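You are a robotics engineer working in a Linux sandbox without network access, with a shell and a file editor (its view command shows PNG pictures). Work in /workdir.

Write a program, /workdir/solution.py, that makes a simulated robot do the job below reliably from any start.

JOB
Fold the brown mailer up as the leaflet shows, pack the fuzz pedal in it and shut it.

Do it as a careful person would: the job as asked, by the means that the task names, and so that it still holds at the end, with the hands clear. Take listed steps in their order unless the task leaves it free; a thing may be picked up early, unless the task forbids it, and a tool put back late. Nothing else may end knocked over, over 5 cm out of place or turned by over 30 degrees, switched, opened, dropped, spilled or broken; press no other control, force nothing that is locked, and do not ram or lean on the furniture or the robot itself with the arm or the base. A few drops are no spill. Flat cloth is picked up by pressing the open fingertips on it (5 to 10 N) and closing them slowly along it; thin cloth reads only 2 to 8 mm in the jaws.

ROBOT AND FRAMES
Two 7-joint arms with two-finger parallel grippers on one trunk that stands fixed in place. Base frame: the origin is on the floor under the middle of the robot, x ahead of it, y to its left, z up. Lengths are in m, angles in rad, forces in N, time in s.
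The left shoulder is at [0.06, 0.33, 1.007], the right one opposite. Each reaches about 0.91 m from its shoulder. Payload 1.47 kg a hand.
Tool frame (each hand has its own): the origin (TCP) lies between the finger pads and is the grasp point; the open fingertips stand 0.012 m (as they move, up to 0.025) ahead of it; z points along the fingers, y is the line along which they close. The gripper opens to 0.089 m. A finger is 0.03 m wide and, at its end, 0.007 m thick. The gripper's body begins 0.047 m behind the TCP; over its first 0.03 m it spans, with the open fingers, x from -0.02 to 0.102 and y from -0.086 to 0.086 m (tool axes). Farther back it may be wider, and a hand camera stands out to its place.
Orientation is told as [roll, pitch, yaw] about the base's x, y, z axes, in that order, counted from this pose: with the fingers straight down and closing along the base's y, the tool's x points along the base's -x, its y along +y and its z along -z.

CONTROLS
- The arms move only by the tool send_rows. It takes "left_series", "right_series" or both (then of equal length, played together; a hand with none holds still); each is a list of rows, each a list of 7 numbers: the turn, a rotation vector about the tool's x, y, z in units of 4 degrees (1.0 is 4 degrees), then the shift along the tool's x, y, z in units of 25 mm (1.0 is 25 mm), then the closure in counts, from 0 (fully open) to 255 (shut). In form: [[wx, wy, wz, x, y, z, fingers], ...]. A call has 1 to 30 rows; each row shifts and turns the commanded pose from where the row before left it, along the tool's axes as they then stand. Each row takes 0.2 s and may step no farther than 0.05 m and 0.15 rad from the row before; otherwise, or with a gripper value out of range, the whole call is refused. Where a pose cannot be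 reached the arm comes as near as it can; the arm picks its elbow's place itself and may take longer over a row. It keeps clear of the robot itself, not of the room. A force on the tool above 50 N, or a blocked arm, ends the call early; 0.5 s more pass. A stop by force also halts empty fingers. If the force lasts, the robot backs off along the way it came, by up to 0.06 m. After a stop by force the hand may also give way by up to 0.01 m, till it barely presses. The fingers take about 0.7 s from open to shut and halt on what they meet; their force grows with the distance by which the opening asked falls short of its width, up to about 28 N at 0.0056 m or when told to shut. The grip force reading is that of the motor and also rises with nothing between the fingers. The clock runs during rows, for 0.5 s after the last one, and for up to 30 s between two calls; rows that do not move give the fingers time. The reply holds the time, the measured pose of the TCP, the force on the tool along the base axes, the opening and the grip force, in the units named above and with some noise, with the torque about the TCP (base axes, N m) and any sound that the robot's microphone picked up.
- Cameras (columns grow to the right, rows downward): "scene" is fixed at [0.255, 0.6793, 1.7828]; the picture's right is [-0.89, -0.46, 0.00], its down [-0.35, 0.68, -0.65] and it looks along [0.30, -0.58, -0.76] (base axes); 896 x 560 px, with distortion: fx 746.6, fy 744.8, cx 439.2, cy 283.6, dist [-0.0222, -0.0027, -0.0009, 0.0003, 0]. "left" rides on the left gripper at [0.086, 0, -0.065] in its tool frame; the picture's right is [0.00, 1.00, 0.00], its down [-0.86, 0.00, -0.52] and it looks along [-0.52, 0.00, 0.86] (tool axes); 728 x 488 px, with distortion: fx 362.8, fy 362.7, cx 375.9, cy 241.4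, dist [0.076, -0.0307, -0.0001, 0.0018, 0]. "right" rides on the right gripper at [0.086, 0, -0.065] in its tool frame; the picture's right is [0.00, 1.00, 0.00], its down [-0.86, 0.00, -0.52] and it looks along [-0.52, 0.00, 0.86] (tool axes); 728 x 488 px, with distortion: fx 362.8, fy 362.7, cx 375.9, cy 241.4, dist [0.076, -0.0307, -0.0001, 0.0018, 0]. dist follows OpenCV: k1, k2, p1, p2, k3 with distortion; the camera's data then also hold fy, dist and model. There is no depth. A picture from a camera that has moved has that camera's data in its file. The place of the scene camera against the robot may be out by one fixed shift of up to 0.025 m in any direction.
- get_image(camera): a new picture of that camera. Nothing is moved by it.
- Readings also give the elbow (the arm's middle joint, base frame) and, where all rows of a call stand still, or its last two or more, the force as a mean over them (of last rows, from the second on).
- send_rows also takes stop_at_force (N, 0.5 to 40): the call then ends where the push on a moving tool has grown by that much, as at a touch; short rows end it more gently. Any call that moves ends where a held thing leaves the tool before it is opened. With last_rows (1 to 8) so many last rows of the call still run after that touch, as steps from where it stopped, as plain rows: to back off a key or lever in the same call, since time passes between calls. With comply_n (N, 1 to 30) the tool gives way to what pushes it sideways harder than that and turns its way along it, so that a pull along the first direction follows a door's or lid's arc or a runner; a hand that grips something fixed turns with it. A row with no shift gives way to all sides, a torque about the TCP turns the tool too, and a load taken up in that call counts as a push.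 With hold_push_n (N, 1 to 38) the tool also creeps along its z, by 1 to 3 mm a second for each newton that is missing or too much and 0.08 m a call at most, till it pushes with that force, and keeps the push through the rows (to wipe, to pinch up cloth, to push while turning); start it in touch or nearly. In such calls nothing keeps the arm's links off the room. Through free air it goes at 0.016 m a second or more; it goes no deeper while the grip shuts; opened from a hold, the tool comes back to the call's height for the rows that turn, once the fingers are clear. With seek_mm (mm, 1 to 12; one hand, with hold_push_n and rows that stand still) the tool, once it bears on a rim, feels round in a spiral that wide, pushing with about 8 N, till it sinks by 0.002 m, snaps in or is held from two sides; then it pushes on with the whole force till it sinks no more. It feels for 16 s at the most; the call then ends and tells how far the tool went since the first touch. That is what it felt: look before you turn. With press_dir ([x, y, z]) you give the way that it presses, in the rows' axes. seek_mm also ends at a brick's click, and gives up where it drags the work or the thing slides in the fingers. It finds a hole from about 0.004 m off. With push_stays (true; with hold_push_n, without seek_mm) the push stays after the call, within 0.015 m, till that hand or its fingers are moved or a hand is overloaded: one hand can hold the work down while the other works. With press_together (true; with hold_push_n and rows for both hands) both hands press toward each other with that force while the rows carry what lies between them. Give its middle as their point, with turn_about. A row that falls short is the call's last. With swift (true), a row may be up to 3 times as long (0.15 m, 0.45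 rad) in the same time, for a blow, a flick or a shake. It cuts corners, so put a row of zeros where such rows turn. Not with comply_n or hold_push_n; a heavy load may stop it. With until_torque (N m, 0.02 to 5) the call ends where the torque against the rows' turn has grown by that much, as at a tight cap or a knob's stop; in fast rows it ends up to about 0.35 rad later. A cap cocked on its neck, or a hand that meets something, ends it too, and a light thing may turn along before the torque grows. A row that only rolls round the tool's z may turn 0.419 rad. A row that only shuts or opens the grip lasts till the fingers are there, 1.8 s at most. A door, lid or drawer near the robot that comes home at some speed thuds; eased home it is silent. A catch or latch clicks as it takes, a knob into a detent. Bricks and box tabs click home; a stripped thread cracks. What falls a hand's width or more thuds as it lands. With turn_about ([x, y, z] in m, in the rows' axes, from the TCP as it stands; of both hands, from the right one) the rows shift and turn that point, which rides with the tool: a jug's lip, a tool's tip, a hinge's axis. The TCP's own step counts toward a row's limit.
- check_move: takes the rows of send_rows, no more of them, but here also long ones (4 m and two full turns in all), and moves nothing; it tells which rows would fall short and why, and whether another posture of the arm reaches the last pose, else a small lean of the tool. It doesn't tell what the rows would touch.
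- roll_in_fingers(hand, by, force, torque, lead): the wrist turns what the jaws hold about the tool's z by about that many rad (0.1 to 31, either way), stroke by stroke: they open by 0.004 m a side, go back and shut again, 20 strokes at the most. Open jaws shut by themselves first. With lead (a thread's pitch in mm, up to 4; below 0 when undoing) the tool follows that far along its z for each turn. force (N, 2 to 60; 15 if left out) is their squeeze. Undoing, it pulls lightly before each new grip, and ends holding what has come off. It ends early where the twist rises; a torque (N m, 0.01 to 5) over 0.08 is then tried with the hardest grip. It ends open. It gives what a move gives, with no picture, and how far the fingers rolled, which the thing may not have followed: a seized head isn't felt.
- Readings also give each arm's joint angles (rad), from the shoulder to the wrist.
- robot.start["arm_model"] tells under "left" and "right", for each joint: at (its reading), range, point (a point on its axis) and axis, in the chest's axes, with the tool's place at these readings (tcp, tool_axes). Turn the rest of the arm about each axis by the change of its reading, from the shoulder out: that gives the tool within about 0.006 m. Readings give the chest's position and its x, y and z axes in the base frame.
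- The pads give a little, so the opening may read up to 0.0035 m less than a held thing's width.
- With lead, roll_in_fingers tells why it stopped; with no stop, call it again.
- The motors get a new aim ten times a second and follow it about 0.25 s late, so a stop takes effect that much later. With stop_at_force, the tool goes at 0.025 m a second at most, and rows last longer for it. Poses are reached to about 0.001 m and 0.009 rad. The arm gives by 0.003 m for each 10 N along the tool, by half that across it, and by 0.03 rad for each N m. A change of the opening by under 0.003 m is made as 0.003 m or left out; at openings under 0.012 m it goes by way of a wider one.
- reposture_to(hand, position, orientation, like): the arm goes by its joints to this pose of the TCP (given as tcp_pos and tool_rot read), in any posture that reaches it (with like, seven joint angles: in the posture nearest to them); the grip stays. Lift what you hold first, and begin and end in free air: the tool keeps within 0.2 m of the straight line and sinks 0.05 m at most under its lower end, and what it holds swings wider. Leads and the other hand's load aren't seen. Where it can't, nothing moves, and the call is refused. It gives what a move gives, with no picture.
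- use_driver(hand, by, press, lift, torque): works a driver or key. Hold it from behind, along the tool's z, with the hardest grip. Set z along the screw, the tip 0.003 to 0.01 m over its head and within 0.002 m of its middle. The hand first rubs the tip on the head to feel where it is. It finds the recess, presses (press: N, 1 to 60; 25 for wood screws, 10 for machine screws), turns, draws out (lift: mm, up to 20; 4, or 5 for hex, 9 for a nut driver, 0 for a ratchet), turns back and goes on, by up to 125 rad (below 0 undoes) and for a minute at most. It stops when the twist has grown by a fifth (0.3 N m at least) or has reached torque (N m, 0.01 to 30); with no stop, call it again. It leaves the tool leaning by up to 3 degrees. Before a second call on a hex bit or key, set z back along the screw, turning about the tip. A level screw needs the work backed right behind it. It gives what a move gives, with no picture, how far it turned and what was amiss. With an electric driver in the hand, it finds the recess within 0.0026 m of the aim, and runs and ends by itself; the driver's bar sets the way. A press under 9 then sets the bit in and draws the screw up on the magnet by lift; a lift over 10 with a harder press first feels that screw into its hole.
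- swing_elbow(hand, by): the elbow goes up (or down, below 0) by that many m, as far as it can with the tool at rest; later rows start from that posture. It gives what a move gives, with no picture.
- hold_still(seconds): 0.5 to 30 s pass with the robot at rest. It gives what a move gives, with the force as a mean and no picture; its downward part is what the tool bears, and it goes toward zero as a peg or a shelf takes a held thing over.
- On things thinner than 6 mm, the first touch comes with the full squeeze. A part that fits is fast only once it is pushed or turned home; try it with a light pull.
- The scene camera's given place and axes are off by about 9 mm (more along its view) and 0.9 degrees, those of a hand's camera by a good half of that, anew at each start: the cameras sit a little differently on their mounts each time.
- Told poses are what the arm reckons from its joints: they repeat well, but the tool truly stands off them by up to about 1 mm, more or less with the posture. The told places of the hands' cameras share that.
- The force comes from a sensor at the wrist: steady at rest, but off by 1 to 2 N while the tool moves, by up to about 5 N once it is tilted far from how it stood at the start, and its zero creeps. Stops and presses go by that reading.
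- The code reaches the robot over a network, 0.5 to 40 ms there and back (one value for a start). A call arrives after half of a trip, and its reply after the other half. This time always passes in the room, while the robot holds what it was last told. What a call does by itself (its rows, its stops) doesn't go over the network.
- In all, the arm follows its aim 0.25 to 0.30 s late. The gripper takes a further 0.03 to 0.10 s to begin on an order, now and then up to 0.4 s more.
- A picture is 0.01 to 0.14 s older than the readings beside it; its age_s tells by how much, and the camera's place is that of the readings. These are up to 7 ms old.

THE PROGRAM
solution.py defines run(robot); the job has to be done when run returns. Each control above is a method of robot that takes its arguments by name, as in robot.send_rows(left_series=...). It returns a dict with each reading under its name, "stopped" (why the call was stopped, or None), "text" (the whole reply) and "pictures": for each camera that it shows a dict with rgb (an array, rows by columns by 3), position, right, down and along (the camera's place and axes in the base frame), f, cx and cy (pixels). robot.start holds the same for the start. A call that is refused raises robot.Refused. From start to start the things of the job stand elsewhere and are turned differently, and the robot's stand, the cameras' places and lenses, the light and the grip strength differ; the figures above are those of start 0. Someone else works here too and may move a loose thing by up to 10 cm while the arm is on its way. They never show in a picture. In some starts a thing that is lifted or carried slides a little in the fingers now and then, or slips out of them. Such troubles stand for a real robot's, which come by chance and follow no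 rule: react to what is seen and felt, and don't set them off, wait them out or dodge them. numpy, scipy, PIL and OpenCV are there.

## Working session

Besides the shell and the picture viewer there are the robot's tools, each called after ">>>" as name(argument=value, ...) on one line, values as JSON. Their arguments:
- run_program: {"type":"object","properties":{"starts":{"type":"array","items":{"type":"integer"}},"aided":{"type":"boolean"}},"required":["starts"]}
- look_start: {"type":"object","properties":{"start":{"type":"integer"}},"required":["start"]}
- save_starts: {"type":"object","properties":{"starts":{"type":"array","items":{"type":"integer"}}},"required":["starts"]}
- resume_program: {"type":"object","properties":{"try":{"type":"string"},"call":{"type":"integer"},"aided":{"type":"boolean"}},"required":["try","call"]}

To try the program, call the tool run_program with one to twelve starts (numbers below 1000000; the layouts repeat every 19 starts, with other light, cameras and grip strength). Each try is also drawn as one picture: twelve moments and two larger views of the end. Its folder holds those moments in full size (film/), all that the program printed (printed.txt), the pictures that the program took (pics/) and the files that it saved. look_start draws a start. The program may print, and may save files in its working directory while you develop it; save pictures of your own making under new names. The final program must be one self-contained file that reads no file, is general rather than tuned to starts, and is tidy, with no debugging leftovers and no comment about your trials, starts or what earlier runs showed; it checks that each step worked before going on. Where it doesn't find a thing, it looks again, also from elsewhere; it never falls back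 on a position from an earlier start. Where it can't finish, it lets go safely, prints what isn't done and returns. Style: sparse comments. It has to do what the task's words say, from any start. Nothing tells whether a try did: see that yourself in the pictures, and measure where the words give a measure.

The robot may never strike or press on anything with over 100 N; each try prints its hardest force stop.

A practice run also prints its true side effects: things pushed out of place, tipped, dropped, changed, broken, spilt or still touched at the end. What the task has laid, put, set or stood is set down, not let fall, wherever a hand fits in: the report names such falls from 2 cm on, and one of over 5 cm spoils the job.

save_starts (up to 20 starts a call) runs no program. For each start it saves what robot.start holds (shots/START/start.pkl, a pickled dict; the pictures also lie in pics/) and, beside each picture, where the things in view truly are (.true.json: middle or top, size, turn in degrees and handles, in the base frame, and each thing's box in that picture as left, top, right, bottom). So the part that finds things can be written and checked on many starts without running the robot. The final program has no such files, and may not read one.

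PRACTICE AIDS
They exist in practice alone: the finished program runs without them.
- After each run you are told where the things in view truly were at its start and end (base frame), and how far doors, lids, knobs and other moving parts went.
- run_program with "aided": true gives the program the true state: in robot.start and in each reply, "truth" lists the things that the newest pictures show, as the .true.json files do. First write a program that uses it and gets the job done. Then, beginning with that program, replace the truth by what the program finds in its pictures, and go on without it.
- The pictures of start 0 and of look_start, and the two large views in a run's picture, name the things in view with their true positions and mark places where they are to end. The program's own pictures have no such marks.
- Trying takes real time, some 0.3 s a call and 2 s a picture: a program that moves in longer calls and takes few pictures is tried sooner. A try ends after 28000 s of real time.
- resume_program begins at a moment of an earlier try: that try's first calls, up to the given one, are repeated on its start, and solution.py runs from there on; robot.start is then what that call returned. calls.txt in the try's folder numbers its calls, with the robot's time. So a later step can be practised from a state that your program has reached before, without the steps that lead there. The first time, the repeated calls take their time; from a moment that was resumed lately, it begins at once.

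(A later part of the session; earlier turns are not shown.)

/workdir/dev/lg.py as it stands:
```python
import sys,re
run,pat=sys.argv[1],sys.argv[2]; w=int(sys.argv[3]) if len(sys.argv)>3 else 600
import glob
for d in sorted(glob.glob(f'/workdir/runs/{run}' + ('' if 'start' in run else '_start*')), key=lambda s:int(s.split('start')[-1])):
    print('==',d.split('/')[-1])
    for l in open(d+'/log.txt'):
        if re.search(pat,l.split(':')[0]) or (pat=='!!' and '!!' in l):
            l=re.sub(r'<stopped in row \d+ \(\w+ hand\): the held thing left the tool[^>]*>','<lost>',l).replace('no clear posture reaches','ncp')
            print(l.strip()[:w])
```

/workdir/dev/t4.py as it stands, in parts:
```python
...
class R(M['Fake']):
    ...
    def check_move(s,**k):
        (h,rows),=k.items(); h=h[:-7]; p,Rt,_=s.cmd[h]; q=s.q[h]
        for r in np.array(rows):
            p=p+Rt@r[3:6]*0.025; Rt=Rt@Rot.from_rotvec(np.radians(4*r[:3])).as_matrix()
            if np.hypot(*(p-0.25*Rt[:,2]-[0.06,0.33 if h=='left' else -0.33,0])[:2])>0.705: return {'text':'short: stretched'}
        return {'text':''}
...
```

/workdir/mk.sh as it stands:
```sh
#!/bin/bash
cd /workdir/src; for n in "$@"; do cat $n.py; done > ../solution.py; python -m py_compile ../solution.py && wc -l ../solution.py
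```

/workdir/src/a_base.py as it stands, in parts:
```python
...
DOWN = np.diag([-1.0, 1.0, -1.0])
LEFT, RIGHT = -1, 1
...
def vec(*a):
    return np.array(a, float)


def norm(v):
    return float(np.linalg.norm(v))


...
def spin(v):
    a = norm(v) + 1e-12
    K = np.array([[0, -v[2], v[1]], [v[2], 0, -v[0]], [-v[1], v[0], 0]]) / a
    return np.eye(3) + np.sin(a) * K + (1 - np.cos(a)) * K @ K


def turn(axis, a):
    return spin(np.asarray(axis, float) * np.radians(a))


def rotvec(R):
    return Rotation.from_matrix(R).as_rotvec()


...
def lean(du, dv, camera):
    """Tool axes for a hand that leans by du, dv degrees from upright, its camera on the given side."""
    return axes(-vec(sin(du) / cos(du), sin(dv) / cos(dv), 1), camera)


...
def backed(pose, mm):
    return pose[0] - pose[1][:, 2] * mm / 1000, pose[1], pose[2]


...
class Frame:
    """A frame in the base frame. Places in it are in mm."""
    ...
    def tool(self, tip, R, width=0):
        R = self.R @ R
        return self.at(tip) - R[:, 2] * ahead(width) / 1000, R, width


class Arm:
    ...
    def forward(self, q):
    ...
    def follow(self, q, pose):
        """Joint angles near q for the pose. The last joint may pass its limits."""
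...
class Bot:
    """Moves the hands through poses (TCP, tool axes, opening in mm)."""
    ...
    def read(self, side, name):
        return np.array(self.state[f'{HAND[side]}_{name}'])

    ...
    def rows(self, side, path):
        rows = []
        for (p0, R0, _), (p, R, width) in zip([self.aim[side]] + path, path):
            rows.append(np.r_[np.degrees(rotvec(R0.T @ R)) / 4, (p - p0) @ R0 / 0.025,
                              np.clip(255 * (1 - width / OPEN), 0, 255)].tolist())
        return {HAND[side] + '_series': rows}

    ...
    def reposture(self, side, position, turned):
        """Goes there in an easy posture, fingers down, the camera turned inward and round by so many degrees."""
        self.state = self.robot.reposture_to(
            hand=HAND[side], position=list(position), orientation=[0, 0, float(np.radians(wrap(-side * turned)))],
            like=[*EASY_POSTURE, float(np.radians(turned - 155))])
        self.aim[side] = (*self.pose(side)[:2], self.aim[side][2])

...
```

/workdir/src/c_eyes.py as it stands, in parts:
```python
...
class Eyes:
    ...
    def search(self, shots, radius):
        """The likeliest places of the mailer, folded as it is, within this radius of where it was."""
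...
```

```bash
cd /workdir
python dev/lg.py 040_start2 . 420 | head -12; python dev/lg.py 040_start13 crease_back 500 | head -2;  python dev/lg.py 040_start8 . 520 | head -22
```

```text
== 040_start2
1-6 t5 survey: [1]@529,31,732/141,P624,-170,745/11/0 (q0.94* 5,-2/0.2) (p6,-2/1) | F l0 r0
7-51 t102 slide: [10]<touch> [12]@459,76,731/141 (q0.80* -14,0/0.5) (p-13,3/-1) [18]<touch> [20]@452,100,731/172 [21]<lost> (q0.83* -8,-4/-0.2) (p-7,-4/-1) [27]<touch> [29]@423,102,731/-149 [30]<lost> (q0.77* -7,-7/0.6) (p-5,-7/-0) [36]<touch> [38]@407,79,731/-109 [39]<lost> (q0.85* -6,-5/0.4) (p-6,-4/-1) [45]<touch> [47]@381,38,731/-92 (q0.80* -11,-2/0.8) (p-10,0/2) | F r0 l12
52-68 t136 lay_out: (cal6 True -0,1/0.8 z0.7306 edge0.297) (p-) | F r1 l0
69-78 t153 slide: [72]<touch> [74]@376,23,731/-90 (q0.79 0,-0/0.4) (p-) | F r0 l11
79-80 t157 lay_out:  | F l0 r1
81-88 t170 crease_back: (q0.69 -0,1/0.2) {right : (: joint 2, 7 at its end; short by 0.001 m and 0.105 rad; ncp} {right : (: the arm would meet the robot's body; short by 0.02 m and 0.0 rad; no clear post} !!Could not yet raise the lid: the right hand has no way to its work | F l16 r1
89-94 t182 let_go:  | F r0 l1
95-99 t190 see: (q0.74 -1,1/0.4 F=-1(0) B=0(-0) L=-0(0)) | F r1
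100-107 t201 crease_back: (q0.69 -0,1/0.3) {right : (: joint 2, 7 at its end; short by 0.001 m and 0.105 rad; ncp} {right : (: the arm would meet the robot's body; short by 0.023 m and 0.0 rad; no clear pos} !!Could not yet raise the lid: the right hand has no way to its work | F l13 r1
108-113 t212 let_go:  | F r0 l0
114-118 t220 see: (q0.75 -0,1/0.4 F=-1(0) B=0(-0) L=-0(0)) | F r1
== 040_start13
61-68 t121 crease_back: (q0.64 -0,-0/-0.3) {right : (: joint 2, 7 at its end; short by 0.001 m and 0.105 rad; ncp} {right : (: the arm would meet the robot's body; short by 0.031 m and 0.0 rad; no clear pos} !!Could not yet raise the lid: the right hand has no way to its work | F l12 r0
== 040_start8
1-6 t5 survey: [1]@532,79,732/-10,P771,2,745/-41/0 (q0.83* 1,-4/0.0) (p2,-4/0) | F l0 r0
7-24 t41 clear_way: {right : (: the arm is stretched; short by 0.097 m and 0.14 rad; ncp t} {right : (: joint 7 at its end; short by 0.008 m and 0.087 rad; ncp th} {right : (: the arm is stretched; short by 0.044 m and 0.07 rad; another posture of the arm} {right : (: joint 1, 7 at its end; short by 0.013 m and 0.122 rad; another posture of the a} {right : (: the arm is stretched; short by 0.008 m and 0.017 rad; another posture of the ar} {right : (: joint 7 at its end; short by 0.023 m and 0.262 rad; another postu
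25-65 t120 slide: [27]<touch> [29]@522,167,731/-15 (q0.71* -2,6/0.6) (p-) [35]<touch> [37]@504,185,731/-41 (q0.70* -3,9/-0.1) (p-) [43]<touch> [45]@494,204,731/-68 (q0.75* -2,7/-0.0) (p-) [51]<touch> [53]@492,100,731/-87 (q0.58* -2,2/0.1) (p-) [59]<touch> [61]@477,75,731/-88 (q0.55 -0,11/-0.6) (p-) | F r0 l11
66-85 t157 lay_out: (cal6 True -0,0/-0.6 z0.7291 edge0.396) (p-0,-1/0) | F r1 l1
86-111 t207 crease_back: (q0.62 -0,1/0.4) [96]B82,L6,@522,74,782/-88 [97]B37,@488,73,759/-88 [103]@477,73,734/-88 [104]@477,73,731/-88 | F l19 r9
112-116 t212 see: (q0.55 -0,-0/-0.2 B=35(34)) | F r1
117-123 t230 fold_front: [119]F134,@482,71,731/-86 [120]lF-10,rF-10 [121]F73,lF-1,rF-1 | F r9
124-128 t236 see: (q0.66 -1,0/-0.1 F=73(73)) | F r1
129-139 t251 fold_back: (q0.73 -1,-0/-0.1) {right : (: the arm is stretched; short by 0.017 m and 0.017 rad; another posture of the ar} {right : (: joint 7 at its end; short by 0.0 m and 0.07 rad; another posture of the arm rea} !!Could not yet fold up the back wall: the right hand has no way to its work | F l21 r1
140-145 t262 let_go: [142]L0,@482,75,732/-85 | F r1 l1
146-150 t271 see: (q0.76 -1,-0/-0.2 F=73(73) B=34(34) L=1(0)) | F r1
151-159 t287 fold_back: (q0.74 -1,1/-0.2) {right : (: the arm is stretched; short by 0.013 m and 0.017 rad; another posture of the ar} {right : (: joint 7 at its end; short by 0.0 m and 0.367 rad; another posture of the arm re} !!Could not yet fold up the back wall: the right hand has no way to its work | F l19 r1
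160-165 t298 let_go: [162]@481,78,732/-85 | F r1 l1
166-170 t307 see: (q0.75 -1,0/-0.4 F=73(73) B=34(34) L=1(0)) | F r1
171-179 t323 fold_back: (q0.73 -1,0/-0.4) {right : (: the arm is stretched; short by 0.013 m and 0.017 rad; another posture of the ar} {right : (: joint 7 at its end; short by 0.0 m and 0.052 rad; another posture of the arm re} !!Could not yet fold up the back wall: the right hand has no way to its work | F l15 r1
180-185 t335 let_go: !!TROUBLE could not fold up the back wall | F r1 l1
```

```bash
cd /workdir; python dev/lg.py 040_start4 '^.* (survey|clear_way|let_go|slide|fold_back|open_lid|pack|pick|set_down|fold_tuck|fold_wing|shut)$' 640 | head -24; python dev/lg.py 040_start17 '^.* (open_lid|pack|pick|set_down|fold_tuck|fold_wing|shut|let_go)$' 640; python dev/lg.py 040_start17 see 200 | tail -9
```

```text
== 040_start4
1-6 t5 survey: [1]@563,50,732/-114,P676,-148,745/35/0 (q0.92* 4,1/0.7) (p5,1/0) | F l0 r0
7-20 t33 clear_way: (p-0,0/-1) [15]P675,-147,760/35/0 [16]P762,-153,762/0/0 [17]P761,-153,757/0/0 [18]P762,-153,746/0/0,<touch> [20]<right hand out of reach, approached as far as the arm can: row 4 (row 4: the arm is stretched; short by 0.016 > !!Could not yet slide the blank to the table's edge: the right hand was stopped: out of reach | F l0 r2
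21-22 t35 let_go: [22]<right hand out of reach, approached as far as the arm can: row 2 (row 2: the arm is stretched; short by 0.009 > !!While letting go: the right hand was stopped: out of reach | F l0 r0
23-28 t46 survey: (q0.93 5,1/-0.2) (p5,1/1) | F l0 r0
29-37 t68 slide: [31]<touch> [32]@566,48,731/-113 [33]@483,20,731/-90 (q0.72* -1,-0/-0.1) (p-) | F r0 l8
55-64 t118 slide: [58]<touch> [60]@473,19,731/-90 (q0.63 1,-0/0.3) (p-) | F r1 l10
110-120 t215 fold_back: (q0.74 2,0/0.3) {right : (: joint 1 at its end; short by 0.008 m and 0.017 rad; another posture of the arm } {right : (: joint 7 at its end; short by 0.0 m and 0.157 rad; another posture of the arm re} !!Could not yet fold up the back wall: the right hand has no way to its work | F l19 r0
121-126 t226 let_go: [123]@479,21,732/-85 | F r0 l1
132-144 t265 fold_back: (q0.73 3,0/0.2) [141]B137,L16 [142]B69,L3 | F l19 r2
274-282 t546 let_go: [274]lB78,lO46,lI1 [276]lT15 | F l1 r1
335-340 t656 open_lid: [337]L-87 [338]L-45 | F l2
346-352 t675 pack:  | F r0 l1
353-359 t686 pick: {right : (: the arm is stretched; short by 0.03 m and 0.0 rad; ncp the} {right : (: joint 7 at its end; short by 0.022 m and 0.332 rad; ncp th} (p3,-0/-0) [359]P762,-152,761/0/0 | F r2
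360-360 t691 pack: [360]P505,-146,767/-59/1 | F r2
368-374 t709 pick: (p2,-0/1) [374]P507,-140,761/-58/0 | F r1
375-379 t718 pack: [375]P496,-140,767/-89/0 [376]P495,-140,822/-89/0 [377]P493,20,822/-89/0 (q0.39 3,-0/0.0 L=-41(-45)) [379]P496,21,761/-89/0 | F r2
380-383 t725 set_down: [381]P497,21,749/-89/0,<touch> | F r2
384-384 t727 pack:  | F r0
390-410 t775 fold_tuck: (q0.77 2,0/0.1) (q0.54 -1,1/-0.6) [406]T104 [407]T55 | F r1 l4
416-425 t811 fold_wing: [419]lW72 [420]L-21,lW80 [421]L-40,lW169 [423]lW94 | F l4
431-456 t872 fold_wing: (q0.73 0,1/-0.2) (q0.67 2,0/0.0) [446]@495,19,731/-89 [450]L-23,rW78 [452]L-39,rW170 [454]rW95 | F r3 l3
462-487 t931 shut: (q0.78 2,0/0.1) [474]T63 [475]L44,T52 [477]L32,T108 [478]L49,T100 [479]L57,T76 [480]L92,T0,@513,20,731/-84,P517,21,748/-81/0 [481]L82,T7 [482]L52,T19,<lost> | F l17 r24
493-515 t980 shut: (q0.84 3,-0/0.7) [504]T12 [505]L62,T-1,@540,25,731/-77,P545,27,748/-73/0 [506]L74,T-10 [507]T8,@537,24,731/-79 [508]L89,T-20 [509]L77,T-5,<lost> [511]L53 | F r14 l4
== 040_start17
276-282 t576 open_lid: [279]L-91 [280]L-48 | F l2
288-294 t596 pack:  | F r1 l1
295-298 t603 pick: (p-1,1/0) [297]P723,127,745/-150/0 [298]P730,125,745/-150/0,<touch> !!Could not yet pack the pedal: a finger has landed on something beside the pedal | F l3
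299-304 t611 let_go:  | F l1 r0
305-306 t613 pack:  | F r0 l1
307-316 t627 pick: (p-4,0/-0) (p-1,1/1) [316]<lost> !!Could not yet pack the pedal: the left hand was stopped: stopped in row 2 (left hand): the held thing left the tool; the commanded pose is now the measured one | F l1
317-323 t639 let_go:  | F l1 r0
324-325 t640 pack:  | F r0 l1
326-332 t652 pick: (p-0,1/0) [332]P728,127,760/-149/0 | F l1
333-337 t664 pack: [333]P443,166,767/-89/0 [334]P443,166,821/-89/0 [335]P445,6,822/-89/0 (q0.36 -1,2/0.3 L=-43(-48)) [337]P441,7,761/-89/0 | F l1
338-341 t671 set_down: [339]P441,7,749/-89/0,<touch> | F l1
342-342 t673 pack:  | F l1
348-368 t721 fold_tuck: (q0.80 -2,-0/0.3) [355]@441,6,731/-90 (q0.65 -2,1/0.1) [364]T103 [365]T54 | F r3 l8
374-383 t757 fold_wing: [377]L-26,lW76 [378]lW84 [379]L-47,lW168 [381]lW95 | F l6
389-415 t821 fold_wing: (q0.63 -0,-0/0.2) (q0.62 -2,0/-0.2) [408]L-27,rW72 [409]rW79 [410]L-46,rW166,<lost> [413]rW96 | F r3 l3
421-437 t865 shut: (q0.77 -1,0/0.2) [433]T61 [434]L39,T52 [435]L45 [436]T110 [437]T100,<right hand out of reach, approached as far as the arm can: row 10 (row 10: joint 1, 7 at its end (1 is at the > !!Could not yet shut the lid: the right hand was stopped: out of reach | F l13 r4
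438-447 t881 let_go: [438]<lost> [440]L51,T93,@444,7,731/-89 [443]T82 [444]L15,T60 | F l1 r2
453-475 t937 shut: (q0.87 -2,-1/-0.5) [463]L44 [465]T106 [466]L66 [468]L92,T88 [472]<lost> | F r6 l11
192-200 t404 see: (q0.62 -1,0/-0.1 rF=77(82) rB=73(74)) | F r0
271-275 t555 see: (q0.33* -1,1/0.0 B=98(89) L=0(12)) | F l1
283-287 t582 see: (q0.50 3,0/0.5 L=-43(-48)) | F l1
343-347 t678 see: (q0.69 -3,1/0.3) (p-0,-0/-1) | F l1
369-373 t727 see: (q0.71 -0,1/0.2 T=50(52)) | F l1
384-388 t766 see: (q0.69 -1,1/0.2 lW=94(95)) | F l1
416-420 t830 see: (q0.65 -1,0/0.2 rW=94(96)) | F r1
448-452 t890 see: (q0.84 -2,-1/-0.5 F=90(90) B=91(91) L=14(15) T=60(60)) | F r1
476-480 t944 see: (q0.88 -1,-0/0.4 L=90(92) T=90(88)) !!END ok 943.9 | F r0
```

```bash
cd /workdir; cat > dev/jq.py <<'E'
import sys,json,glob,pickle,numpy as np
m=pickle.load(open('/workdir/shots/0/start.pkl','rb'))['arm_model']; R=np.array(m['right']['range']); 
if len(sys.argv)<3: print(R.round(2).tolist())
for d in sorted(glob.glob(f'/workdir/runs/{sys.argv[1]}*'), key=lambda s:int(s.split('start')[-1])):
    q=json.load(open(d+'/q.json')); out={}
    for n,fn,h,p,r,j,f,w in q:
        j=np.array(j); mg=np.minimum(j-R[:,0],R[:,1]-j)
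        for i in np.flatnonzero(mg<0.25):
            k=(fn,h[0],i+1)
            if k not in out or mg[i]<out[k][0]: out[k]=(mg[i],j[i],n)
    print(d.split('/')[-1],' '.join(f'{k[0]}/{k[1]}q{k[2]}={v[1]:.2f}@{v[2]}' for k,v in out.items()))
E
python dev/jq.py 040; python - <<'E'
import json,numpy as np
for s,a,b in((4,472,483),(17,431,438),(17,461,470)):
    for n,fn,h,p,r,j,f,w in json.load(open(f'/workdir/runs/040_start{s}/q.json')):
        if a<=n<=b and h=='right': print(s,n,np.round(np.array(p)*1000).tolist(),np.degrees(r).round().tolist(),np.round(j,1).tolist(),np.round(f).tolist(),round(w*1000))
E
```

```text
[[-3.05, 3.05], [-2.02, 2.06], [-3.05, 3.05], [-0.05, 3.16], [-3.05, 3.05], [-1.66, 3.11], [-3.05, 3.05]]
040_start0 fold_ears/lq1=2.85@163 fold_ears/rq7=3.05@175 roll/rq7=-2.83@190 roll/lq1=2.85@194 open_lid/lq1=2.92@278 open_lid/lq7=-2.93@278 fold_tuck/rq1=2.87@325 let_go/rq1=2.82@338
040_start2 
040_start4 crease_back/rq7=3.06@75 crease_back/rq1=2.90@85 see/rq1=2.86@93 fold_back/rq1=2.89@116 fold_ears/rq7=2.99@216 see/rq7=-2.86@223 roll/rq7=3.06@244 roll/lq1=3.04@249 roll/lq7=3.06@309 let_go/lq7=3.06@274 open_lid/lq7=2.89@335 see/lq7=3.06@341
040_start8 crease_back/rq7=2.96@94
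040_start11 fold_ears/lq4=2.93@207 fold_ears/rq6=-1.66@212 see/rq6=-1.55@229 roll/rq6=-1.52@252 pack/rq6=-1.52@326
040_start13 
040_start15 crease_back/rq7=3.06@86 crease_back/rq1=2.90@96 see/rq1=2.87@104 fold_back/rq1=2.88@127 fold_ears/rq7=2.98@228 see/rq7=-2.83@235 roll/rq7=3.06@256 pick/rq1=3.08@338 pack/rq1=3.06@342 let_go/rq1=3.06@344
040_start17 fold_ears/lq1=2.81@171 fold_ears/rq7=3.06@184 roll/lq1=2.84@205 roll/rq7=3.06@227 shut/rq1=3.00@436 shut/rq7=3.08@466 let_go/rq1=3.06@444 let_go/rq7=3.07@443
4 473 [576.0, -8.0, 918.0] [0.0, -12.0, 91.0] [1.2, 0.6, -0.9, 1.6, 0.7, 1.2, 1.6] [-0.0, 0.0, 0.0] 62
4 474 [577.0, 5.0, 851.0] [0.0, -12.0, 91.0] [1.2, 0.7, -0.8, 1.6, 0.8, 1.0, 1.6] [0.0, -1.0, 2.0] 62
4 475 [460.0, 5.0, 850.0] [-0.0, -12.0, 91.0] [1.5, 0.4, -0.9, 2.1, 0.7, 0.8, 1.7] [0.0, -0.0, 2.0] 76
4 476 [474.0, 4.0, 864.0] [16.0, -12.0, 88.0] [1.3, 0.6, -0.9, 1.8, 0.8, 1.3, 1.7] [-0.0, 0.0, 8.0] 68
4 477 [474.0, 4.0, 851.0] [-26.0, -11.0, 96.0] [1.8, 0.4, -1.0, 2.3, 0.8, 0.2, 1.6] [4.0, 1.0, 6.0] 49
4 478 [458.0, 4.0, 834.0] [-35.0, -10.0, 98.0] [1.5, 0.4, -0.6, 2.4, 1.0, -0.2, 1.5] [-3.0, -2.0, 15.0] 52
4 479 [455.0, 4.0, 832.0] [-22.0, -11.0, 96.0] [1.8, 0.4, -0.9, 2.4, 0.9, 0.2, 1.6] [-4.0, -4.0, 15.0] 60
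4 480 [454.0, 1.0, 813.0] [0.0, -12.0, 92.0] [1.5, 0.5, -0.9, 2.1, 0.8, 0.7, 1.6] [-11.0, -10.0, 19.0] 51
4 481 [453.0, 1.0, 830.0] [1.0, -12.0, 91.0] [1.5, 0.4, -0.9, 2.1, 0.8, 0.8, 1.6] [-4.0, -4.0, 2.0] 45
4 482 [456.0, -8.0, 879.0] [0.0, -12.0, 91.0] [1.6, 0.3, -1.0, 2.1, 0.6, 0.8, 1.7] [-0.0, 0.0, 0.0] 44
4 483 [457.0, -8.0, 881.0] [0.0, -12.0, 91.0] [1.6, 0.3, -1.0, 2.1, 0.6, 0.8, 1.7] [0.0, -0.0, 0.0] 44
17 432 [523.0, -20.0, 917.0] [-0.0, -12.0, 91.0] [2.7, -0.5, -2.0, 1.9, -0.4, 0.9, 2.3] [-0.0, 1.0, 0.0] 62
17 433 [523.0, -7.0, 848.0] [0.0, -12.0, 91.0] [2.8, -0.6, -2.2, 1.9, -0.5, 0.8, 2.4] [1.0, -1.0, 2.0] 62
17 434 [405.0, -8.0, 855.0] [-0.0, -12.0, 91.0] [2.6, -0.3, -1.9, 2.3, -0.3, 0.6, 2.5] [1.0, 0.0, 1.0] 76
17 435 [415.0, -9.0, 860.0] [17.0, -11.0, 88.0] [2.7, -0.6, -2.0, 2.1, -0.2, 1.0, 2.4] [1.0, -0.0, 1.0] 62
17 436 [413.0, -9.0, 848.0] [-25.0, -11.0, 96.0] [3.0, -0.1, -2.3, 2.5, -0.9, 0.2, 3.1] [-3.0, 1.0, 3.0] 29
17 437 [407.0, -14.0, 851.0] [-26.0, -10.0, 98.0] [3.0, -0.0, -2.3, 2.5, -0.9, 0.1, 3.0] [-1.0, 2.0, 2.0] 26
17 461 [446.0, -22.0, 948.0] [0.0, -12.0, 92.0] [1.1, 0.0, -0.5, 2.1, 0.2, 0.9, 2.0] [0.0, 0.0, -0.0] 70
17 462 [445.0, -9.0, 880.0] [0.0, -12.0, 92.0] [1.1, 0.2, -0.5, 2.2, 0.4, 0.7, 1.9] [0.0, 0.0, 0.0] 70
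17 463 [405.0, -9.0, 852.0] [-0.0, -12.0, 92.0] [1.1, 0.1, -0.4, 2.3, 0.4, 0.6, 2.0] [1.0, 0.0, 0.0] 77
17 464 [418.0, -9.0, 861.0] [17.0, -11.0, 88.0] [1.0, 0.3, -0.4, 2.0, 0.5, 1.1, 1.8] [1.0, 0.0, 1.0] 62
17 465 [415.0, -10.0, 849.0] [-25.0, -11.0, 97.0] [1.3, 0.1, -0.6, 2.5, -0.6, 0.1, 2.8] [-2.0, -1.0, 2.0] 30
17 466 [402.0, -10.0, 828.0] [-34.0, -10.0, 98.0] [2.0, 0.4, -1.4, 2.6, -0.8, -0.2, 3.1] [-0.0, 0.0, 2.0] 25
17 467 [398.0, -10.0, 828.0] [-21.0, -11.0, 96.0] [1.4, 0.1, -0.6, 2.6, -0.2, 0.1, 2.5] [0.0, 0.0, 0.0] 44
17 468 [402.0, -10.0, 810.0] [-0.0, -12.0, 92.0] [1.1, 0.2, -0.4, 2.3, 0.5, 0.5, 1.9] [0.0, 1.0, 6.0] 45
17 469 [400.0, -11.0, 833.0] [0.0, -12.0, 92.0] [1.1, 0.1, -0.4, 2.3, 0.4, 0.6, 1.9] [-0.0, 0.0, -0.0] 44
17 470 [401.0, -21.0, 882.0] [0.0, -12.0, 92.0] [1.1, 0.0, -0.4, 2.3, 0.3, 0.7, 2.0] [-0.0, 0.0, -0.0] 44
```

View /workdir/runs/040_start17/film.png

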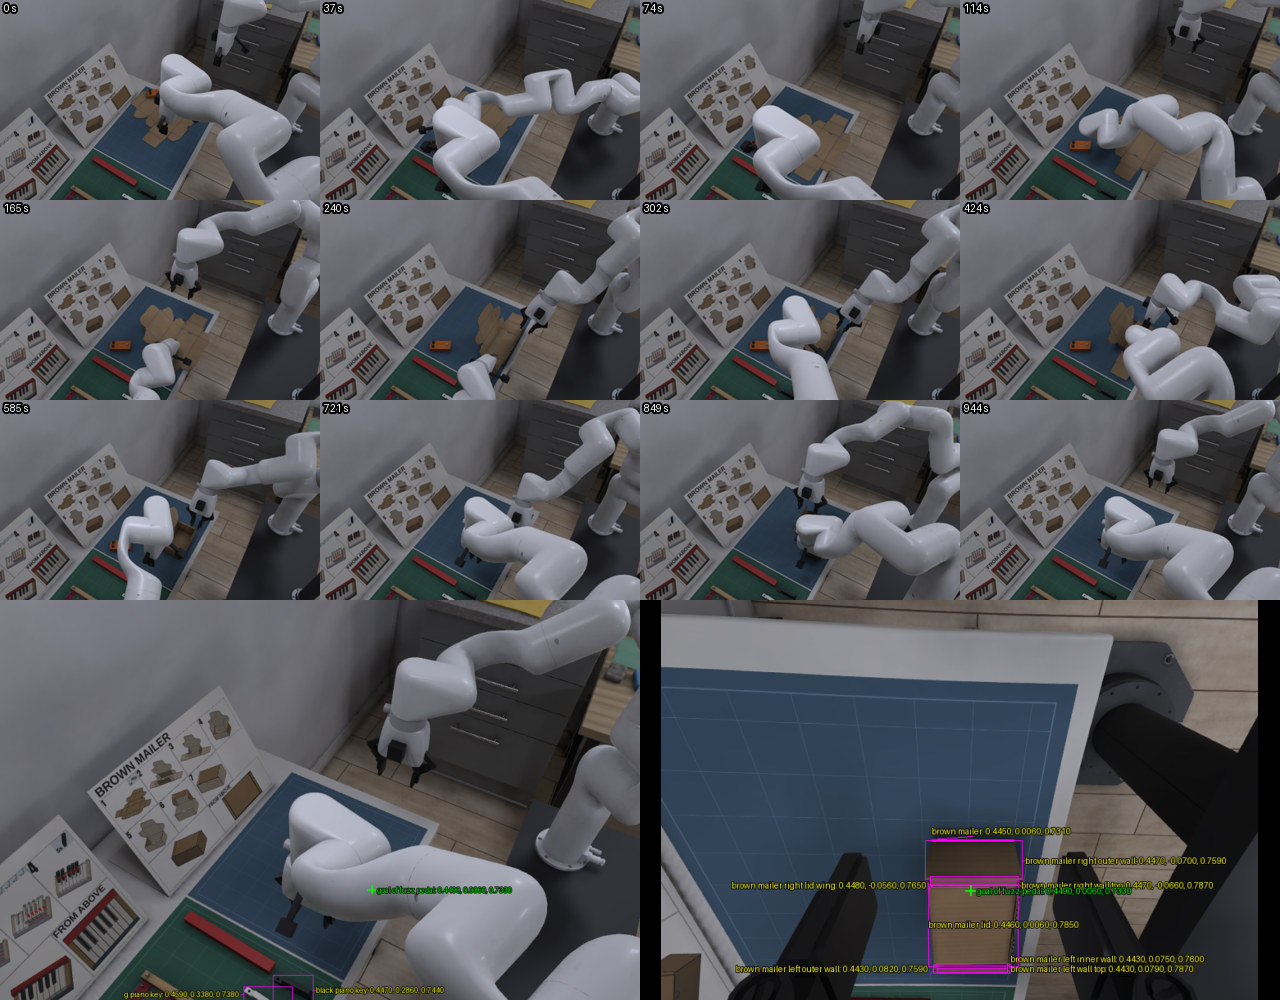

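```bash
cd /workdir; python dev/lg.py 040_start15 'clear_way|pick|pack' 1000 | head -4 | sed 's/{right : (: //g'; cat > src/z8.py <<'E'
def run(robot):
    bot = Bot(robot)
    bot.reposture(LEFT, (0.43, 0.36, 1.05), 180); bot.reposture(RIGHT, (0.38, -0.2, 1.0), 270)
    def test(x, y, R, back):
        box = Frame((x, y, 0.73), turn(Z, -90)); p = box.tool((0, 0, -18), R)
        t = robot.check_move(**bot.rows(RIGHT, [box.tool((20, 30, 130), lean(0, -5, R[:, 0])), backed(p, back)]))['text']
        m = re.search(r'short by ([\d.]+) m', t)
        return '.' if 'short' not in t else ('B' if 'body' in t else 'J' if 'joint' in t else '?') + '%.0f' % (1000 * float(m[1]))
    for x in (0.265, 0.28):
        for y in (0.1, 0.02, -0.06):
            print(x, y, ' | '.join(' '.join('/'.join(test(x, y, lean(du, dv, X), b) for b in (0, 45)) for dv in (-18, -24, -30)) for du in (0, 15, 30, 45)))
    print(robot.check_move(**bot.rows(RIGHT, [Frame((0.265, 0.02, 0.73), turn(Z, -90)).tool((0, 0, -18), lean(0, -35, X))]))['text'])
    box = Frame((0.2, 0, 0), turn(Z, -90))
    for z in (0.75, 0.85, 0.95):
        row = []
        for y in (0.05, -0.05, -0.12, -0.2):
            t = robot.check_move(**bot.rows(RIGHT, [(vec(0.3, y, z), box.R @ lean(0, 0, X), 0), (vec(0.0, y, z), box.R @ lean(0, 0, X), 0)]))['text']
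            row.append(re.findall(r'(body|joint [\d, ]+|stretched)[^;]*; short by ([\d.]+) m', t))
        print(z, row)
E
./mk.sh a_base z8
```

```text
== 040_start15
328-334 t694 pack:  | F r1 l1
335-341 t708 pick: the arm is stretched; short by 0.098 m and 0.279 rad; ncp } joint 1, 7 at its end; short by 0.039 m and 0.367 rad; ncp} the arm is stretched; short by 0.062 m and 0.227 rad; ncp } joint 7 at its end; short by 0.031 m and 0.314 rad; ncp th} joint 1 at its end; short by 0.042 m and 0.157 rad; ncp th} the arm is stretched; short by 0.019 m and 0.175 rad; ncp } the arm is stretched; short by 0.006 m and 0.017 rad; ncp } joint 7 at its end; short by 0.023 m and 0.227 rad; ncp th} the arm is stretched; short by 0.011 m and 0.0 rad; ncp th} joint 7 at its end; short by 0.021 m and 0.209 rad; ncp th} (p-2,1/-1) [341]P790,-41,760/100/1 | F r1
342-342 t713 pack: [342]P794,-114,761/-36/10,<right hand out of reach, approached as far as the arm can: row 20 (row 20: joint 1 at its end (1 is at the sho> !!Could not yet pack the pedal: the right hand was stopped: out of reach | F r2
271 ../solution.py
```

>>> run_program(starts=[2], aided=true)

```text
start 2: the program ran to its end; ended at 11 s after 159 calls; force stops 0; side effects: none; picture: runs/041_start2/film.png
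truly, at the start (base frame, m): brown mailer middle [0.529, 0.031, 0.732], turned 141.0 degrees; fuzz pedal middle [0.624, -0.17, 0.745], turned 11.0 degrees; brown mailer inside top [0.527, 0.027, 0.733], turned 141.0 degrees; brown mailer right inner wall middle [0.401, 0.134, 0.732], turned to 0.0 degrees (shut 90.0, open 0.0); brown mailer right wall top middle [0.425, 0.115, 0.732], turned to -0.0 degrees (shut 90.0, open 0.0); brown mailer right front ear middle [0.502, 0.142, 0.732], turned to -0.0 degrees (shut 90.0, open 0.0); brown mailer right outer wall middle [0.449, 0.095, 0.732], turned to -0.0 degrees (shut 90.0, open 0.0); black piano key middle [0.397, 0.336, 0.744], turned -88.0 degrees; brown mailer tuck flap middle [0.399, -0.131, 0.732], turned to 0.0 degrees (shut 90.0, open 0.0); brown mailer left lid wing middle [0.506, -0.132, 0.732], turned to -0.0 degrees (shut 90.0, open 0.0); brown mailer right back ear middle [0.415, 0.033, 0.732], turned to -0.0 degrees (shut 90.0, open 0.0); brown mailer lid middle [0.441, -0.08, 0.732], turned to -0.0 degrees (shut 90.0, open 0.0); key rail middle [0.565, 0.32, 0.739], turned -2.0 degrees; brown mailer front wall middle [0.574, 0.086, 0.732], turned to -0.0 degrees (shut 90.0, open 0.0); g piano key middle [0.409, 0.388, 0.738], turned -93.0 degrees; brown mailer right lid wing middle [0.375, -0.027, 0.732], turned to -0.0 degrees (shut 90.0, open 0.0)
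truly, at the end (base frame, m): brown mailer middle [0.529, 0.031, 0.732], turned 141.0 degrees; fuzz pedal middle [0.624, -0.17, 0.745], turned 11.0 degrees; brown mailer inside top [0.527, 0.027, 0.733], turned 141.0 degrees; brown mailer tuck flap middle [0.399, -0.131, 0.732], turned to 0.0 degrees (shut 90.0, open 0.0); brown mailer lid middle [0.441, -0.08, 0.732], turned to -0.0 degrees (shut 90.0, open 0.0); brown mailer left lid wing middle [0.506, -0.132, 0.732], turned to -0.0 degrees (shut 90.0, open 0.0); black piano key middle [0.397, 0.336, 0.744], turned -88.0 degrees; g piano key middle [0.409, 0.388, 0.738], turned -93.0 degrees; brown mailer right lid wing middle [0.375, -0.027, 0.732], turned to -0.0 degrees (shut 90.0, open 0.0); e piano key middle [0.409, 0.44, 0.738], turned -87.0 degrees; brown mailer back wall middle [0.484, -0.025, 0.732], turned to -0.1 degrees (shut 90.0, open 0.0); b piano key middle [0.409, 0.492, 0.738], turned -93.0 degrees; key rail middle [0.565, 0.32, 0.739], turned -2.0 degrees; brown mailer left back ear middle [0.557, -0.081, 0.732], turned to 0.0 degrees (shut 90.0, open 0.0); brown mailer right back ear middle [0.415, 0.033, 0.732], turned to -0.0 degrees (shut 90.0, open 0.0); low c piano key middle [0.409, 0.544, 0.738], turned -87.0 degrees
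truly, parts that move: brown mailer right inner wall turns from 90 (shut) to 0 (open) degrees: 0 at the start, 0 to 0 on the way, 0 at the end; brown mailer right wall top turns from 90 (shut) to 0 (open) degrees: -0 at the start, -0 to -0 on the way, -0 at the end; brown mailer right front ear turns from 90 (shut) to 0 (open) degrees: -0 at the start, -0 to -0 on the way, -0 at the end; brown mailer right outer wall turns from 90 (shut) to 0 (open) degrees: -0 at the start, -0 to -0 on the way, -0 at the end; brown mailer tuck flap turns from 90 (shut) to 0 (open) degrees: 0 at the start, 0 to 0 on the way, 0 at the end; brown mailer left lid wing turns from 90 (shut) to 0 (open) degrees: -0 at the start, -0 to -0 on the way, -0 at the end; brown mailer right back ear turns from 90 (shut) to 0 (open) degrees: -0 at the start, -0 to -0 on the way, -0 at the end; brown mailer lid turns from 90 (shut) to 0 (open) degrees: -0 at the start, -0 to -0 on the way, -0 at the end
0.265 0.1 ./. ./. B6/. | ./. ./. B7/. | ./. ./. B11/. | ./. B8/. B15/.
0.265 0.02 ./. ./. B7/. | ./. ./. B7/. | ./. ./. B11/. | ./. B8/. B15/.
0.265 -0.06 ./. ./. B6/B15 | J46/B9 B46/B23 B55/B35 | ./. ./J32 B11/B44 | ./. B9/. B22/B16
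0.28 0.1 ./. ./. ./. | ./. ./. ./. | ./. ./. ./. | ./. ./. ./.
0.28 0.02 ./. ./. ./. | ./. ./. ./. | ./. ./. B9/. | ./. ./. ./.
0.28 -0.06 ./. ./. ./. | J46/J16 J56/B21 J65/B36 | ./. ./B8 ./B44 | ./. ./. ./B12
right hand would fall short: row 1 (row 1: the arm would meet the robot's body; short by 0.017 m and 0.035 rad; no clear posture reaches the last pose from here; it does with the tool turned by [0.0, 0.262, 0.0] rad about the base axes)
0.75 [[('body', '0.216')], [('body', '0.216')], [('body', '0.216')], [('body', '0.216')]]
0.85 [[], [], [], [('joint 4, 7 ', '0.147')]]
0.95 [[], [], [], [('body', '0.143')]]
```

```bash
cd /workdir; cat > dev/jl.py <<'E'
import sys,json,numpy as np
for n,fn,h,p,r,j,f,w in json.load(open(f'/workdir/runs/{sys.argv[1]}/q.json')):
    if int(sys.argv[2])<=n<=int(sys.argv[3]) and h[0] in sys.argv[4]: print(n,fn[:9],h[0],*np.round(np.array(p)*1000).astype(int),'|',*np.degrees(r).round().astype(int),'|',*np.round(j,1),'|',*np.round(f).astype(int),'|',round(w*1000))
E
python dev/jl.py 040_start0 50 70 r; python dev/jl.py 040_start2 79 88 r;  python dev/jl.py 040_start8 85 100 r
```

```text
51 lay_out r 430 -360 1050 | 0 0 90 | 1.1 -0.6 -0.9 2.1 -0.5 1.5 1.9 | 0 0 0 | 89
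55 crease_ba r 493 -61 983 | 0 0 90 | 1.4 0.2 -0.9 1.8 0.1 1.2 2.0 | 0 0 0 | 69
57 crease_ba r 383 -82 983 | 0 0 90 | 1.5 -0.3 -0.7 2.2 -0.2 1.2 2.4 | 0 0 0 | 69
59 crease_ba r 435 -192 924 | 0 0 90 | 1.4 -0.3 -1.0 2.4 -0.3 1.0 2.2 | 0 0 0 | 69
60 crease_ba r 289 7 760 | -30 0 90 | -0.7 -0.7 2.0 2.6 0.6 0.2 2.4 | 0 -1 -1 | 0
61 crease_ba r 311 8 721 | -30 0 90 | -1.0 -0.7 2.3 2.6 0.7 0.0 2.4 | 0 0 0 | 0
62 crease_ba r 450 8 880 | -30 0 90 | -0.9 -0.6 1.8 2.3 0.4 0.4 2.1 | -1 0 0 | 0
63 crease_ba r 329 7 803 | -30 0 90 | -0.6 -0.7 1.9 2.6 0.6 0.2 2.3 | 0 0 0 | 0
64 crease_ba r 416 -71 903 | 0 -20 90 | -0.3 -0.2 0.8 2.4 0.6 0.8 1.6 | 0 0 0 | 0
68 crease_ba r 443 -45 813 | 0 -20 90 | -0.2 0.3 0.8 2.4 0.3 0.4 1.8 | 0 0 0 | 0
69 crease_ba r 442 -45 772 | 0 -20 90 | -0.1 0.4 0.7 2.4 0.2 0.3 1.9 | 0 0 -1 | 0
70 crease_ba r 443 -45 761 | 0 -20 90 | -0.1 0.4 0.6 2.4 0.2 0.3 1.9 | -2 -2 8 | 0
80 lay_out r 430 -360 1050 | 0 0 90 | 0.9 -0.6 -0.8 2.2 -0.4 1.4 1.9 | 0 0 0 | 89
84 crease_ba r 445 -47 983 | 0 0 90 | 1.2 0.0 -0.6 2.0 0.0 1.2 2.2 | 0 0 0 | 70
86 crease_ba r 335 -68 984 | 0 0 90 | 1.3 -0.4 -0.5 2.3 -0.2 1.2 2.5 | 0 0 0 | 70
88 crease_ba r 385 -177 925 | 0 0 90 | 1.1 -0.4 -0.7 2.5 -0.3 1.0 2.2 | 0 0 0 | 70
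85 lay_out r 430 -360 1050 | 0 0 90 | 0.9 -0.6 -0.8 2.1 -0.4 1.4 1.9 | 0 0 0 | 89
89 crease_ba r 547 7 983 | 0 0 91 | 1.1 0.5 -0.7 1.4 0.3 1.3 2.0 | 0 1 0 | 70
91 crease_ba r 438 -16 983 | 0 0 91 | 1.3 0.1 -0.7 1.9 0.1 1.2 2.2 | 0 0 0 | 70
93 crease_ba r 492 -126 924 | 0 0 91 | 1.2 0.1 -0.7 2.1 0.1 1.0 1.9 | 0 0 0 | 70
94 crease_ba r 342 71 760 | -30 0 91 | 2.0 0.6 -0.9 2.4 -0.2 0.2 3.0 | -1 -1 0 | 0
95 crease_ba r 364 72 720 | -30 0 91 | 1.9 0.8 -0.8 2.3 0.1 0.1 2.7 | -1 -1 1 | 0
96 crease_ba r 504 74 880 | -30 0 91 | 1.7 0.6 -1.0 2.0 0.1 0.4 2.4 | -2 -1 0 | 0
97 crease_ba r 382 71 802 | -30 0 91 | 2.1 0.6 -1.0 2.3 0.1 0.2 2.6 | -1 -1 1 | 0
98 crease_ba r 470 -4 902 | 0 -20 92 | 1.5 0.2 -1.0 2.1 0.7 0.8 1.6 | 1 1 1 | 0
```

```bash
cd /workdir; grep -n "^437\|^436\|^438" runs/040_start17/calls.txt | cut -c1-400; cat > dev/k1.py <<'E'
import json,pickle,numpy as np
G={}; exec(open('/workdir/src/a_base.py').read(),G); globals().update(G)
st=pickle.load(open('/workdir/shots/0/start.pkl','rb')); arm={h:Arm(st['arm_model'][h],np.array(st['chest position'])) for h in ('left','right')}
def pose(p,r): return np.array(p),Rotation.from_euler('xyz',r).as_matrix()@DOWN
def null(a,q):
    p,R,pts,d=a.forward(q); J=np.vstack([np.cross(d,p-pts).T,0.3*d.T]); return np.linalg.svd(J)[2][-1]
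if __name__=='__main__':
  for s in (8,0):
    L=json.load(open(f'/workdir/runs/040_start{s}/q.json')); last={}; k=0
    for n,fn,h,p,r,j,f,w in L:
        if h in last and fn in('see','fold_ears','fold_back','crease_back'):
            q0=last[h]; a=arm[h]; q1=np.array(j); p0,R0=a.forward(q0)[:2]; p1,R1=a.forward(q1)[:2]; rv=rotvec(R0.T@R1); q=q0
            if 0.03<norm(p1-p0) and norm(rv)<0.05 and k<22:
                for t in np.linspace(0,1,12)[1:]: q=a.follow(q,(p0+(p1-p0)*t,R0@spin(rv*t)))
                e0=a.forward(q)[2][3]; e1=a.forward(q1)[2][3]; k+=1
                print(s,n,fn[:8],h[0],q1.round(1),'dq',(q1-q).round(2),'elbow',e1.round(2),'d',(1000*(e1-e0)).round())
        last[h]=np.array(j)
E
python dev/k1.py
```

```text
436:436 696.3 s get_image
437:437 697.8 s send_rows
438:438 697.9 s check_move
8 87 crease_b l [ 0.7  0.8 -0.7  1.8  1.1  1.3 -0.6] dq [-0.01 -0.    0.01  0.   -0.01 -0.01  0.  ] elbow [0.26 0.2  1.19] d [0. 2. 1.]
8 89 crease_b r [ 1.1  0.5 -0.7  1.4  0.3  1.3  2. ] dq [-0.03 -0.01  0.04  0.   -0.02 -0.    0.01] elbow [ 0.17 -0.19  1.25] d [ 2. -3.  1.]
8 91 crease_b r [ 1.3  0.1 -0.7  1.9  0.1  1.2  2.2] dq [-0.02 -0.    0.02  0.   -0.   -0.    0.  ] elbow [ 0.11 -0.27  1.3 ] d [ 0. -0.  0.]
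8 93 crease_b r [ 1.2  0.1 -0.7  2.1  0.1  1.   1.9] dq [-0.03 -0.    0.03  0.   -0.   -0.    0.  ] elbow [ 0.12 -0.28  1.29] d [ 0. -1.  0.]
8 95 crease_b r [ 1.9  0.8 -0.8  2.3  0.1  0.1  2.7] dq [ 0.06  0.04 -0.01  0.    0.28 -0.   -0.22] elbow [ 0.02 -0.1   1.19] d [-14.   5.  -8.]
8 96 crease_b r [ 1.7  0.6 -1.   2.   0.1  0.4  2.4] dq [ 0.04  0.03 -0.04 -0.    0.07  0.   -0.05] elbow [ 0.08 -0.15  1.24] d [-6.  6. -4.]
8 97 crease_b r [ 2.1  0.6 -1.   2.3  0.1  0.2  2.6] dq [-0. -0.  0.  0. -0. -0.  0.] elbow [ 0.01 -0.14  1.23] d [ 0. -0.  0.]
8 100 crease_b l [ 0.6  0.7 -0.7  1.7  1.   1.4 -0.5] dq [ 0.01  0.   -0.01 -0.    0.01  0.   -0.  ] elbow [0.26 0.23 1.21] d [-0. -1. -1.]
8 102 crease_b r [ 1.3  0.6 -0.8  2.   1.   0.8  1.4] dq [ 0.01  0.01 -0.01 -0.    0.01  0.01 -0.  ] elbow [ 0.14 -0.16  1.23] d [-1.  1. -1.]
8 103 crease_b r [ 1.3  0.6 -0.7  2.   1.1  0.8  1.4] dq [-0.01 -0.    0.01  0.   -0.01 -0.    0.  ] elbow [ 0.16 -0.14  1.22] d [ 1. -1.  1.]
8 107 crease_b l [ 2.  -1.3 -1.9  2.3 -1.1  0.6 -2.4] dq [-0. -0.  0. -0. -0.  0.  0.] elbow [0.22 0.57 1.06] d [-0.  0. -0.]
8 110 crease_b r [ 1.3  0.5 -0.9  2.   0.9  0.8  1.5] dq [ 0.01  0.01 -0.01 -0.    0.01  0.01 -0.  ] elbow [ 0.14 -0.18  1.25] d [-1.  2. -1.]
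8 112 see r [ 1.3  0.6 -1.   1.4  0.5  1.4  1.9] dq [-0.01 -0.01  0.02  0.   -0.01 -0.01  0.01] elbow [ 0.15 -0.16  1.23] d [ 1. -2.  1.]
8 114 see r [ 1.9  0.2 -1.3  1.9  0.2  1.2  2.1] dq [ 0.03  0.02 -0.04 -0.    0.02  0.   -0.01] elbow [ 0.09 -0.25  1.29] d [-2.  3. -1.]
8 116 see r [ 1.6  0.2 -1.3  2.1  0.3  1.   1.8] dq [ 0.  0. -0. -0.  0.  0. -0.] elbow [ 0.1  -0.24  1.29] d [-0.  1. -0.]
8 124 see r [ 1.3  0.6 -1.   1.4  0.5  1.4  1.8] dq [-0.01 -0.01  0.02  0.   -0.01 -0.01  0.01] elbow [ 0.16 -0.16  1.23] d [ 1. -2.  1.]
8 126 see r [ 1.9  0.2 -1.3  1.9  0.2  1.2  2.1] dq [ 0.04  0.02 -0.05 -0.    0.03  0.   -0.02] elbow [ 0.09 -0.24  1.29] d [-4.  5. -1.]
8 128 see r [ 1.5  0.3 -1.2  2.   0.3  1.   1.7] dq [-0.01 -0.01  0.02  0.   -0.01 -0.    0.01] elbow [ 0.11 -0.22  1.28] d [ 1. -3.  1.]
8 130 fold_bac l [ 1.8 -1.3 -1.7  2.3 -0.9  0.8 -2.5] dq [ 0. -0.  0. -0. -0.  0.  0.] elbow [0.17 0.6  1.07] d [ 0.  0. -0.]
8 133 fold_bac l [ 1.7 -1.3 -1.9  2.4 -1.1  0.6 -2.5] dq [ 0.  0. -0.  0.  0. -0. -0.] elbow [0.15 0.61 1.06] d [ 0. -0.  0.]
8 137 fold_bac r [ 1.8  0.2 -1.2  1.9  0.2  1.2  2. ] dq [ 0.01  0.   -0.01 -0.    0.    0.   -0.  ] elbow [ 0.09 -0.24  1.29] d [-1.  1. -0.]
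8 139 fold_bac r [ 1.5  0.3 -1.2  2.   0.3  1.   1.7] dq [-0.01 -0.01  0.02  0.   -0.01 -0.    0.01] elbow [ 0.11 -0.23  1.28] d [ 1. -3.  1.]
0 53 crease_b l [ 0.9  0.7 -0.6  1.9  1.2  1.2 -0.5] dq [-0.01 -0.    0.01  0.   -0.01 -0.01  0.  ] elbow [0.22 0.18 1.21] d [1. 2. 1.]
0 55 crease_b r [ 1.4  0.2 -0.9  1.8  0.1  1.2  2. ] dq [-0.05 -0.01  0.06  0.   -0.02 -0.    0.01] elbow [ 0.12 -0.25  1.29] d [ 2. -4.  1.]
0 57 crease_b r [ 1.5 -0.3 -0.7  2.2 -0.2  1.2  2.4] dq [ 0.03 -0.01 -0.03 -0.   -0.01  0.    0.01] elbow [ 0.09 -0.38  1.3 ] d [ 2. -2. -1.]
0 59 crease_b r [ 1.4 -0.3 -1.   2.4 -0.3  1.   2.2] dq [ 0.  0. -0. -0.  0.  0. -0.] elbow [ 0.09 -0.4   1.29] d [ 0.  0. -0.]
0 61 crease_b r [-1.  -0.7  2.3  2.6  0.7  0.   2.4] dq [ 0.   -0.    0.   -0.    0.01  0.   -0.01] elbow [-0.03 -0.13  1.2 ] d [-0.  0. -0.]
0 62 crease_b r [-0.9 -0.6  1.8  2.3  0.4  0.4  2.1] dq [ 0.   -0.   -0.   -0.    0.01  0.   -0.  ] elbow [ 0.   -0.16  1.25] d [-1.  1. -0.]
0 63 crease_b r [-0.6 -0.7  1.9  2.6  0.6  0.2  2.3] dq [-0.    0.   -0.    0.   -0.01 -0.    0.01] elbow [-0.06 -0.17  1.23] d [ 1. -0.  1.]
0 66 crease_b l [ 0.8  0.6 -0.7  1.9  1.1  1.3 -0.5] dq [-0.01 -0.01  0.02  0.   -0.01 -0.01  0.  ] elbow [0.22 0.21 1.23] d [0. 2. 1.]
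0 68 crease_b r [-0.2  0.3  0.8  2.4  0.3  0.4  1.8] dq [ 0. -0. -0. -0.  0.  0. -0.] elbow [ 0.18 -0.32  1.28] d [-0.  0.  0.]
0 69 crease_b r [-0.1  0.4  0.7  2.4  0.2  0.3  1.9] dq [ 0.01 -0.   -0.   -0.    0.01  0.   -0.  ] elbow [ 0.21 -0.32  1.26] d [-0.  1.  0.]
0 73 crease_b l [ 2.1 -1.2 -2.   2.4 -1.1  0.4 -2.2] dq [-0. -0.  0. -0. -0.  0.  0.] elbow [0.25 0.54 1.1 ] d [-0.  0. -1.]
0 76 crease_b r [-0.3  0.1  0.8  2.4  0.4  0.5  1.7] dq [ 0.02 -0.   -0.02 -0.    0.    0.   -0.  ] elbow [ 0.14 -0.31  1.29] d [-0.  1.  0.]
0 78 see r [-0.3  0.2  0.9  1.8 -0.2  1.2  2.3] dq [ 0.02 -0.   -0.02  0.    0.01 -0.   -0.  ] elbow [ 0.16 -0.32  1.29] d [-1.  1.  0.]
0 80 see r [-0.3 -0.3  0.8  2.2  0.3  1.2  2. ] dq [ 0.01  0.   -0.01  0.   -0.   -0.    0.  ] elbow [ 0.01 -0.28  1.3 ] d [ 1. -1.  0.]
0 82 see r [-0.4 -0.2  0.7  2.4  0.2  1.   1.8] dq [ 0.01  0.   -0.01  0.   -0.   -0.    0.  ] elbow [ 0.05 -0.29  1.3 ] d [ 0. -1.  0.]
0 90 see r [-0.1  0.2  0.7  1.8 -0.1  1.2  2.2] dq [ 0.01 -0.   -0.01  0.    0.   -0.   -0.  ] elbow [ 0.15 -0.31  1.29] d [-0.  1.  0.]
0 92 see r [-0.1 -0.3  0.7  2.2  0.2  1.2  2.1] dq [ 0.01  0.   -0.01  0.   -0.   -0.    0.  ] elbow [ 0.02 -0.29  1.3 ] d [ 0. -1.  0.]
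0 94 see r [-0.2 -0.1  0.5  2.3  0.1  1.   1.8] dq [ 0.01  0.   -0.01  0.   -0.   -0.    0.  ] elbow [ 0.07 -0.3   1.3 ] d [ 0. -0.  0.]
0 96 fold_bac l [ 1.9 -1.2 -1.8  2.5 -1.   0.6 -2.3] dq [ 0. -0.  0. -0. -0.  0.  0.] elbow [0.2  0.58 1.1 ] d [ 0.  0. -0.]
0 99 fold_bac l [ 1.8 -1.2 -2.   2.6 -1.2  0.4 -2.3] dq [ 0. -0. -0. -0. -0.  0.  0.] elbow [0.18 0.58 1.1 ] d [ 0.  0. -0.]
0 101 fold_bac r [-0.1  0.2  0.7  1.8 -0.1  1.2  2.2] dq [ 0.01 -0.   -0.01  0.    0.   -0.   -0.  ] elbow [ 0.16 -0.3   1.29] d [-0.  1.  0.]
0 103 fold_bac r [-0.1 -0.2  0.6  2.2  0.2  1.1  2. ] dq [ 0.01  0.   -0.01  0.   -0.   -0.    0.  ] elbow [ 0.03 -0.3   1.3 ] d [ 0. -1.  0.]
```

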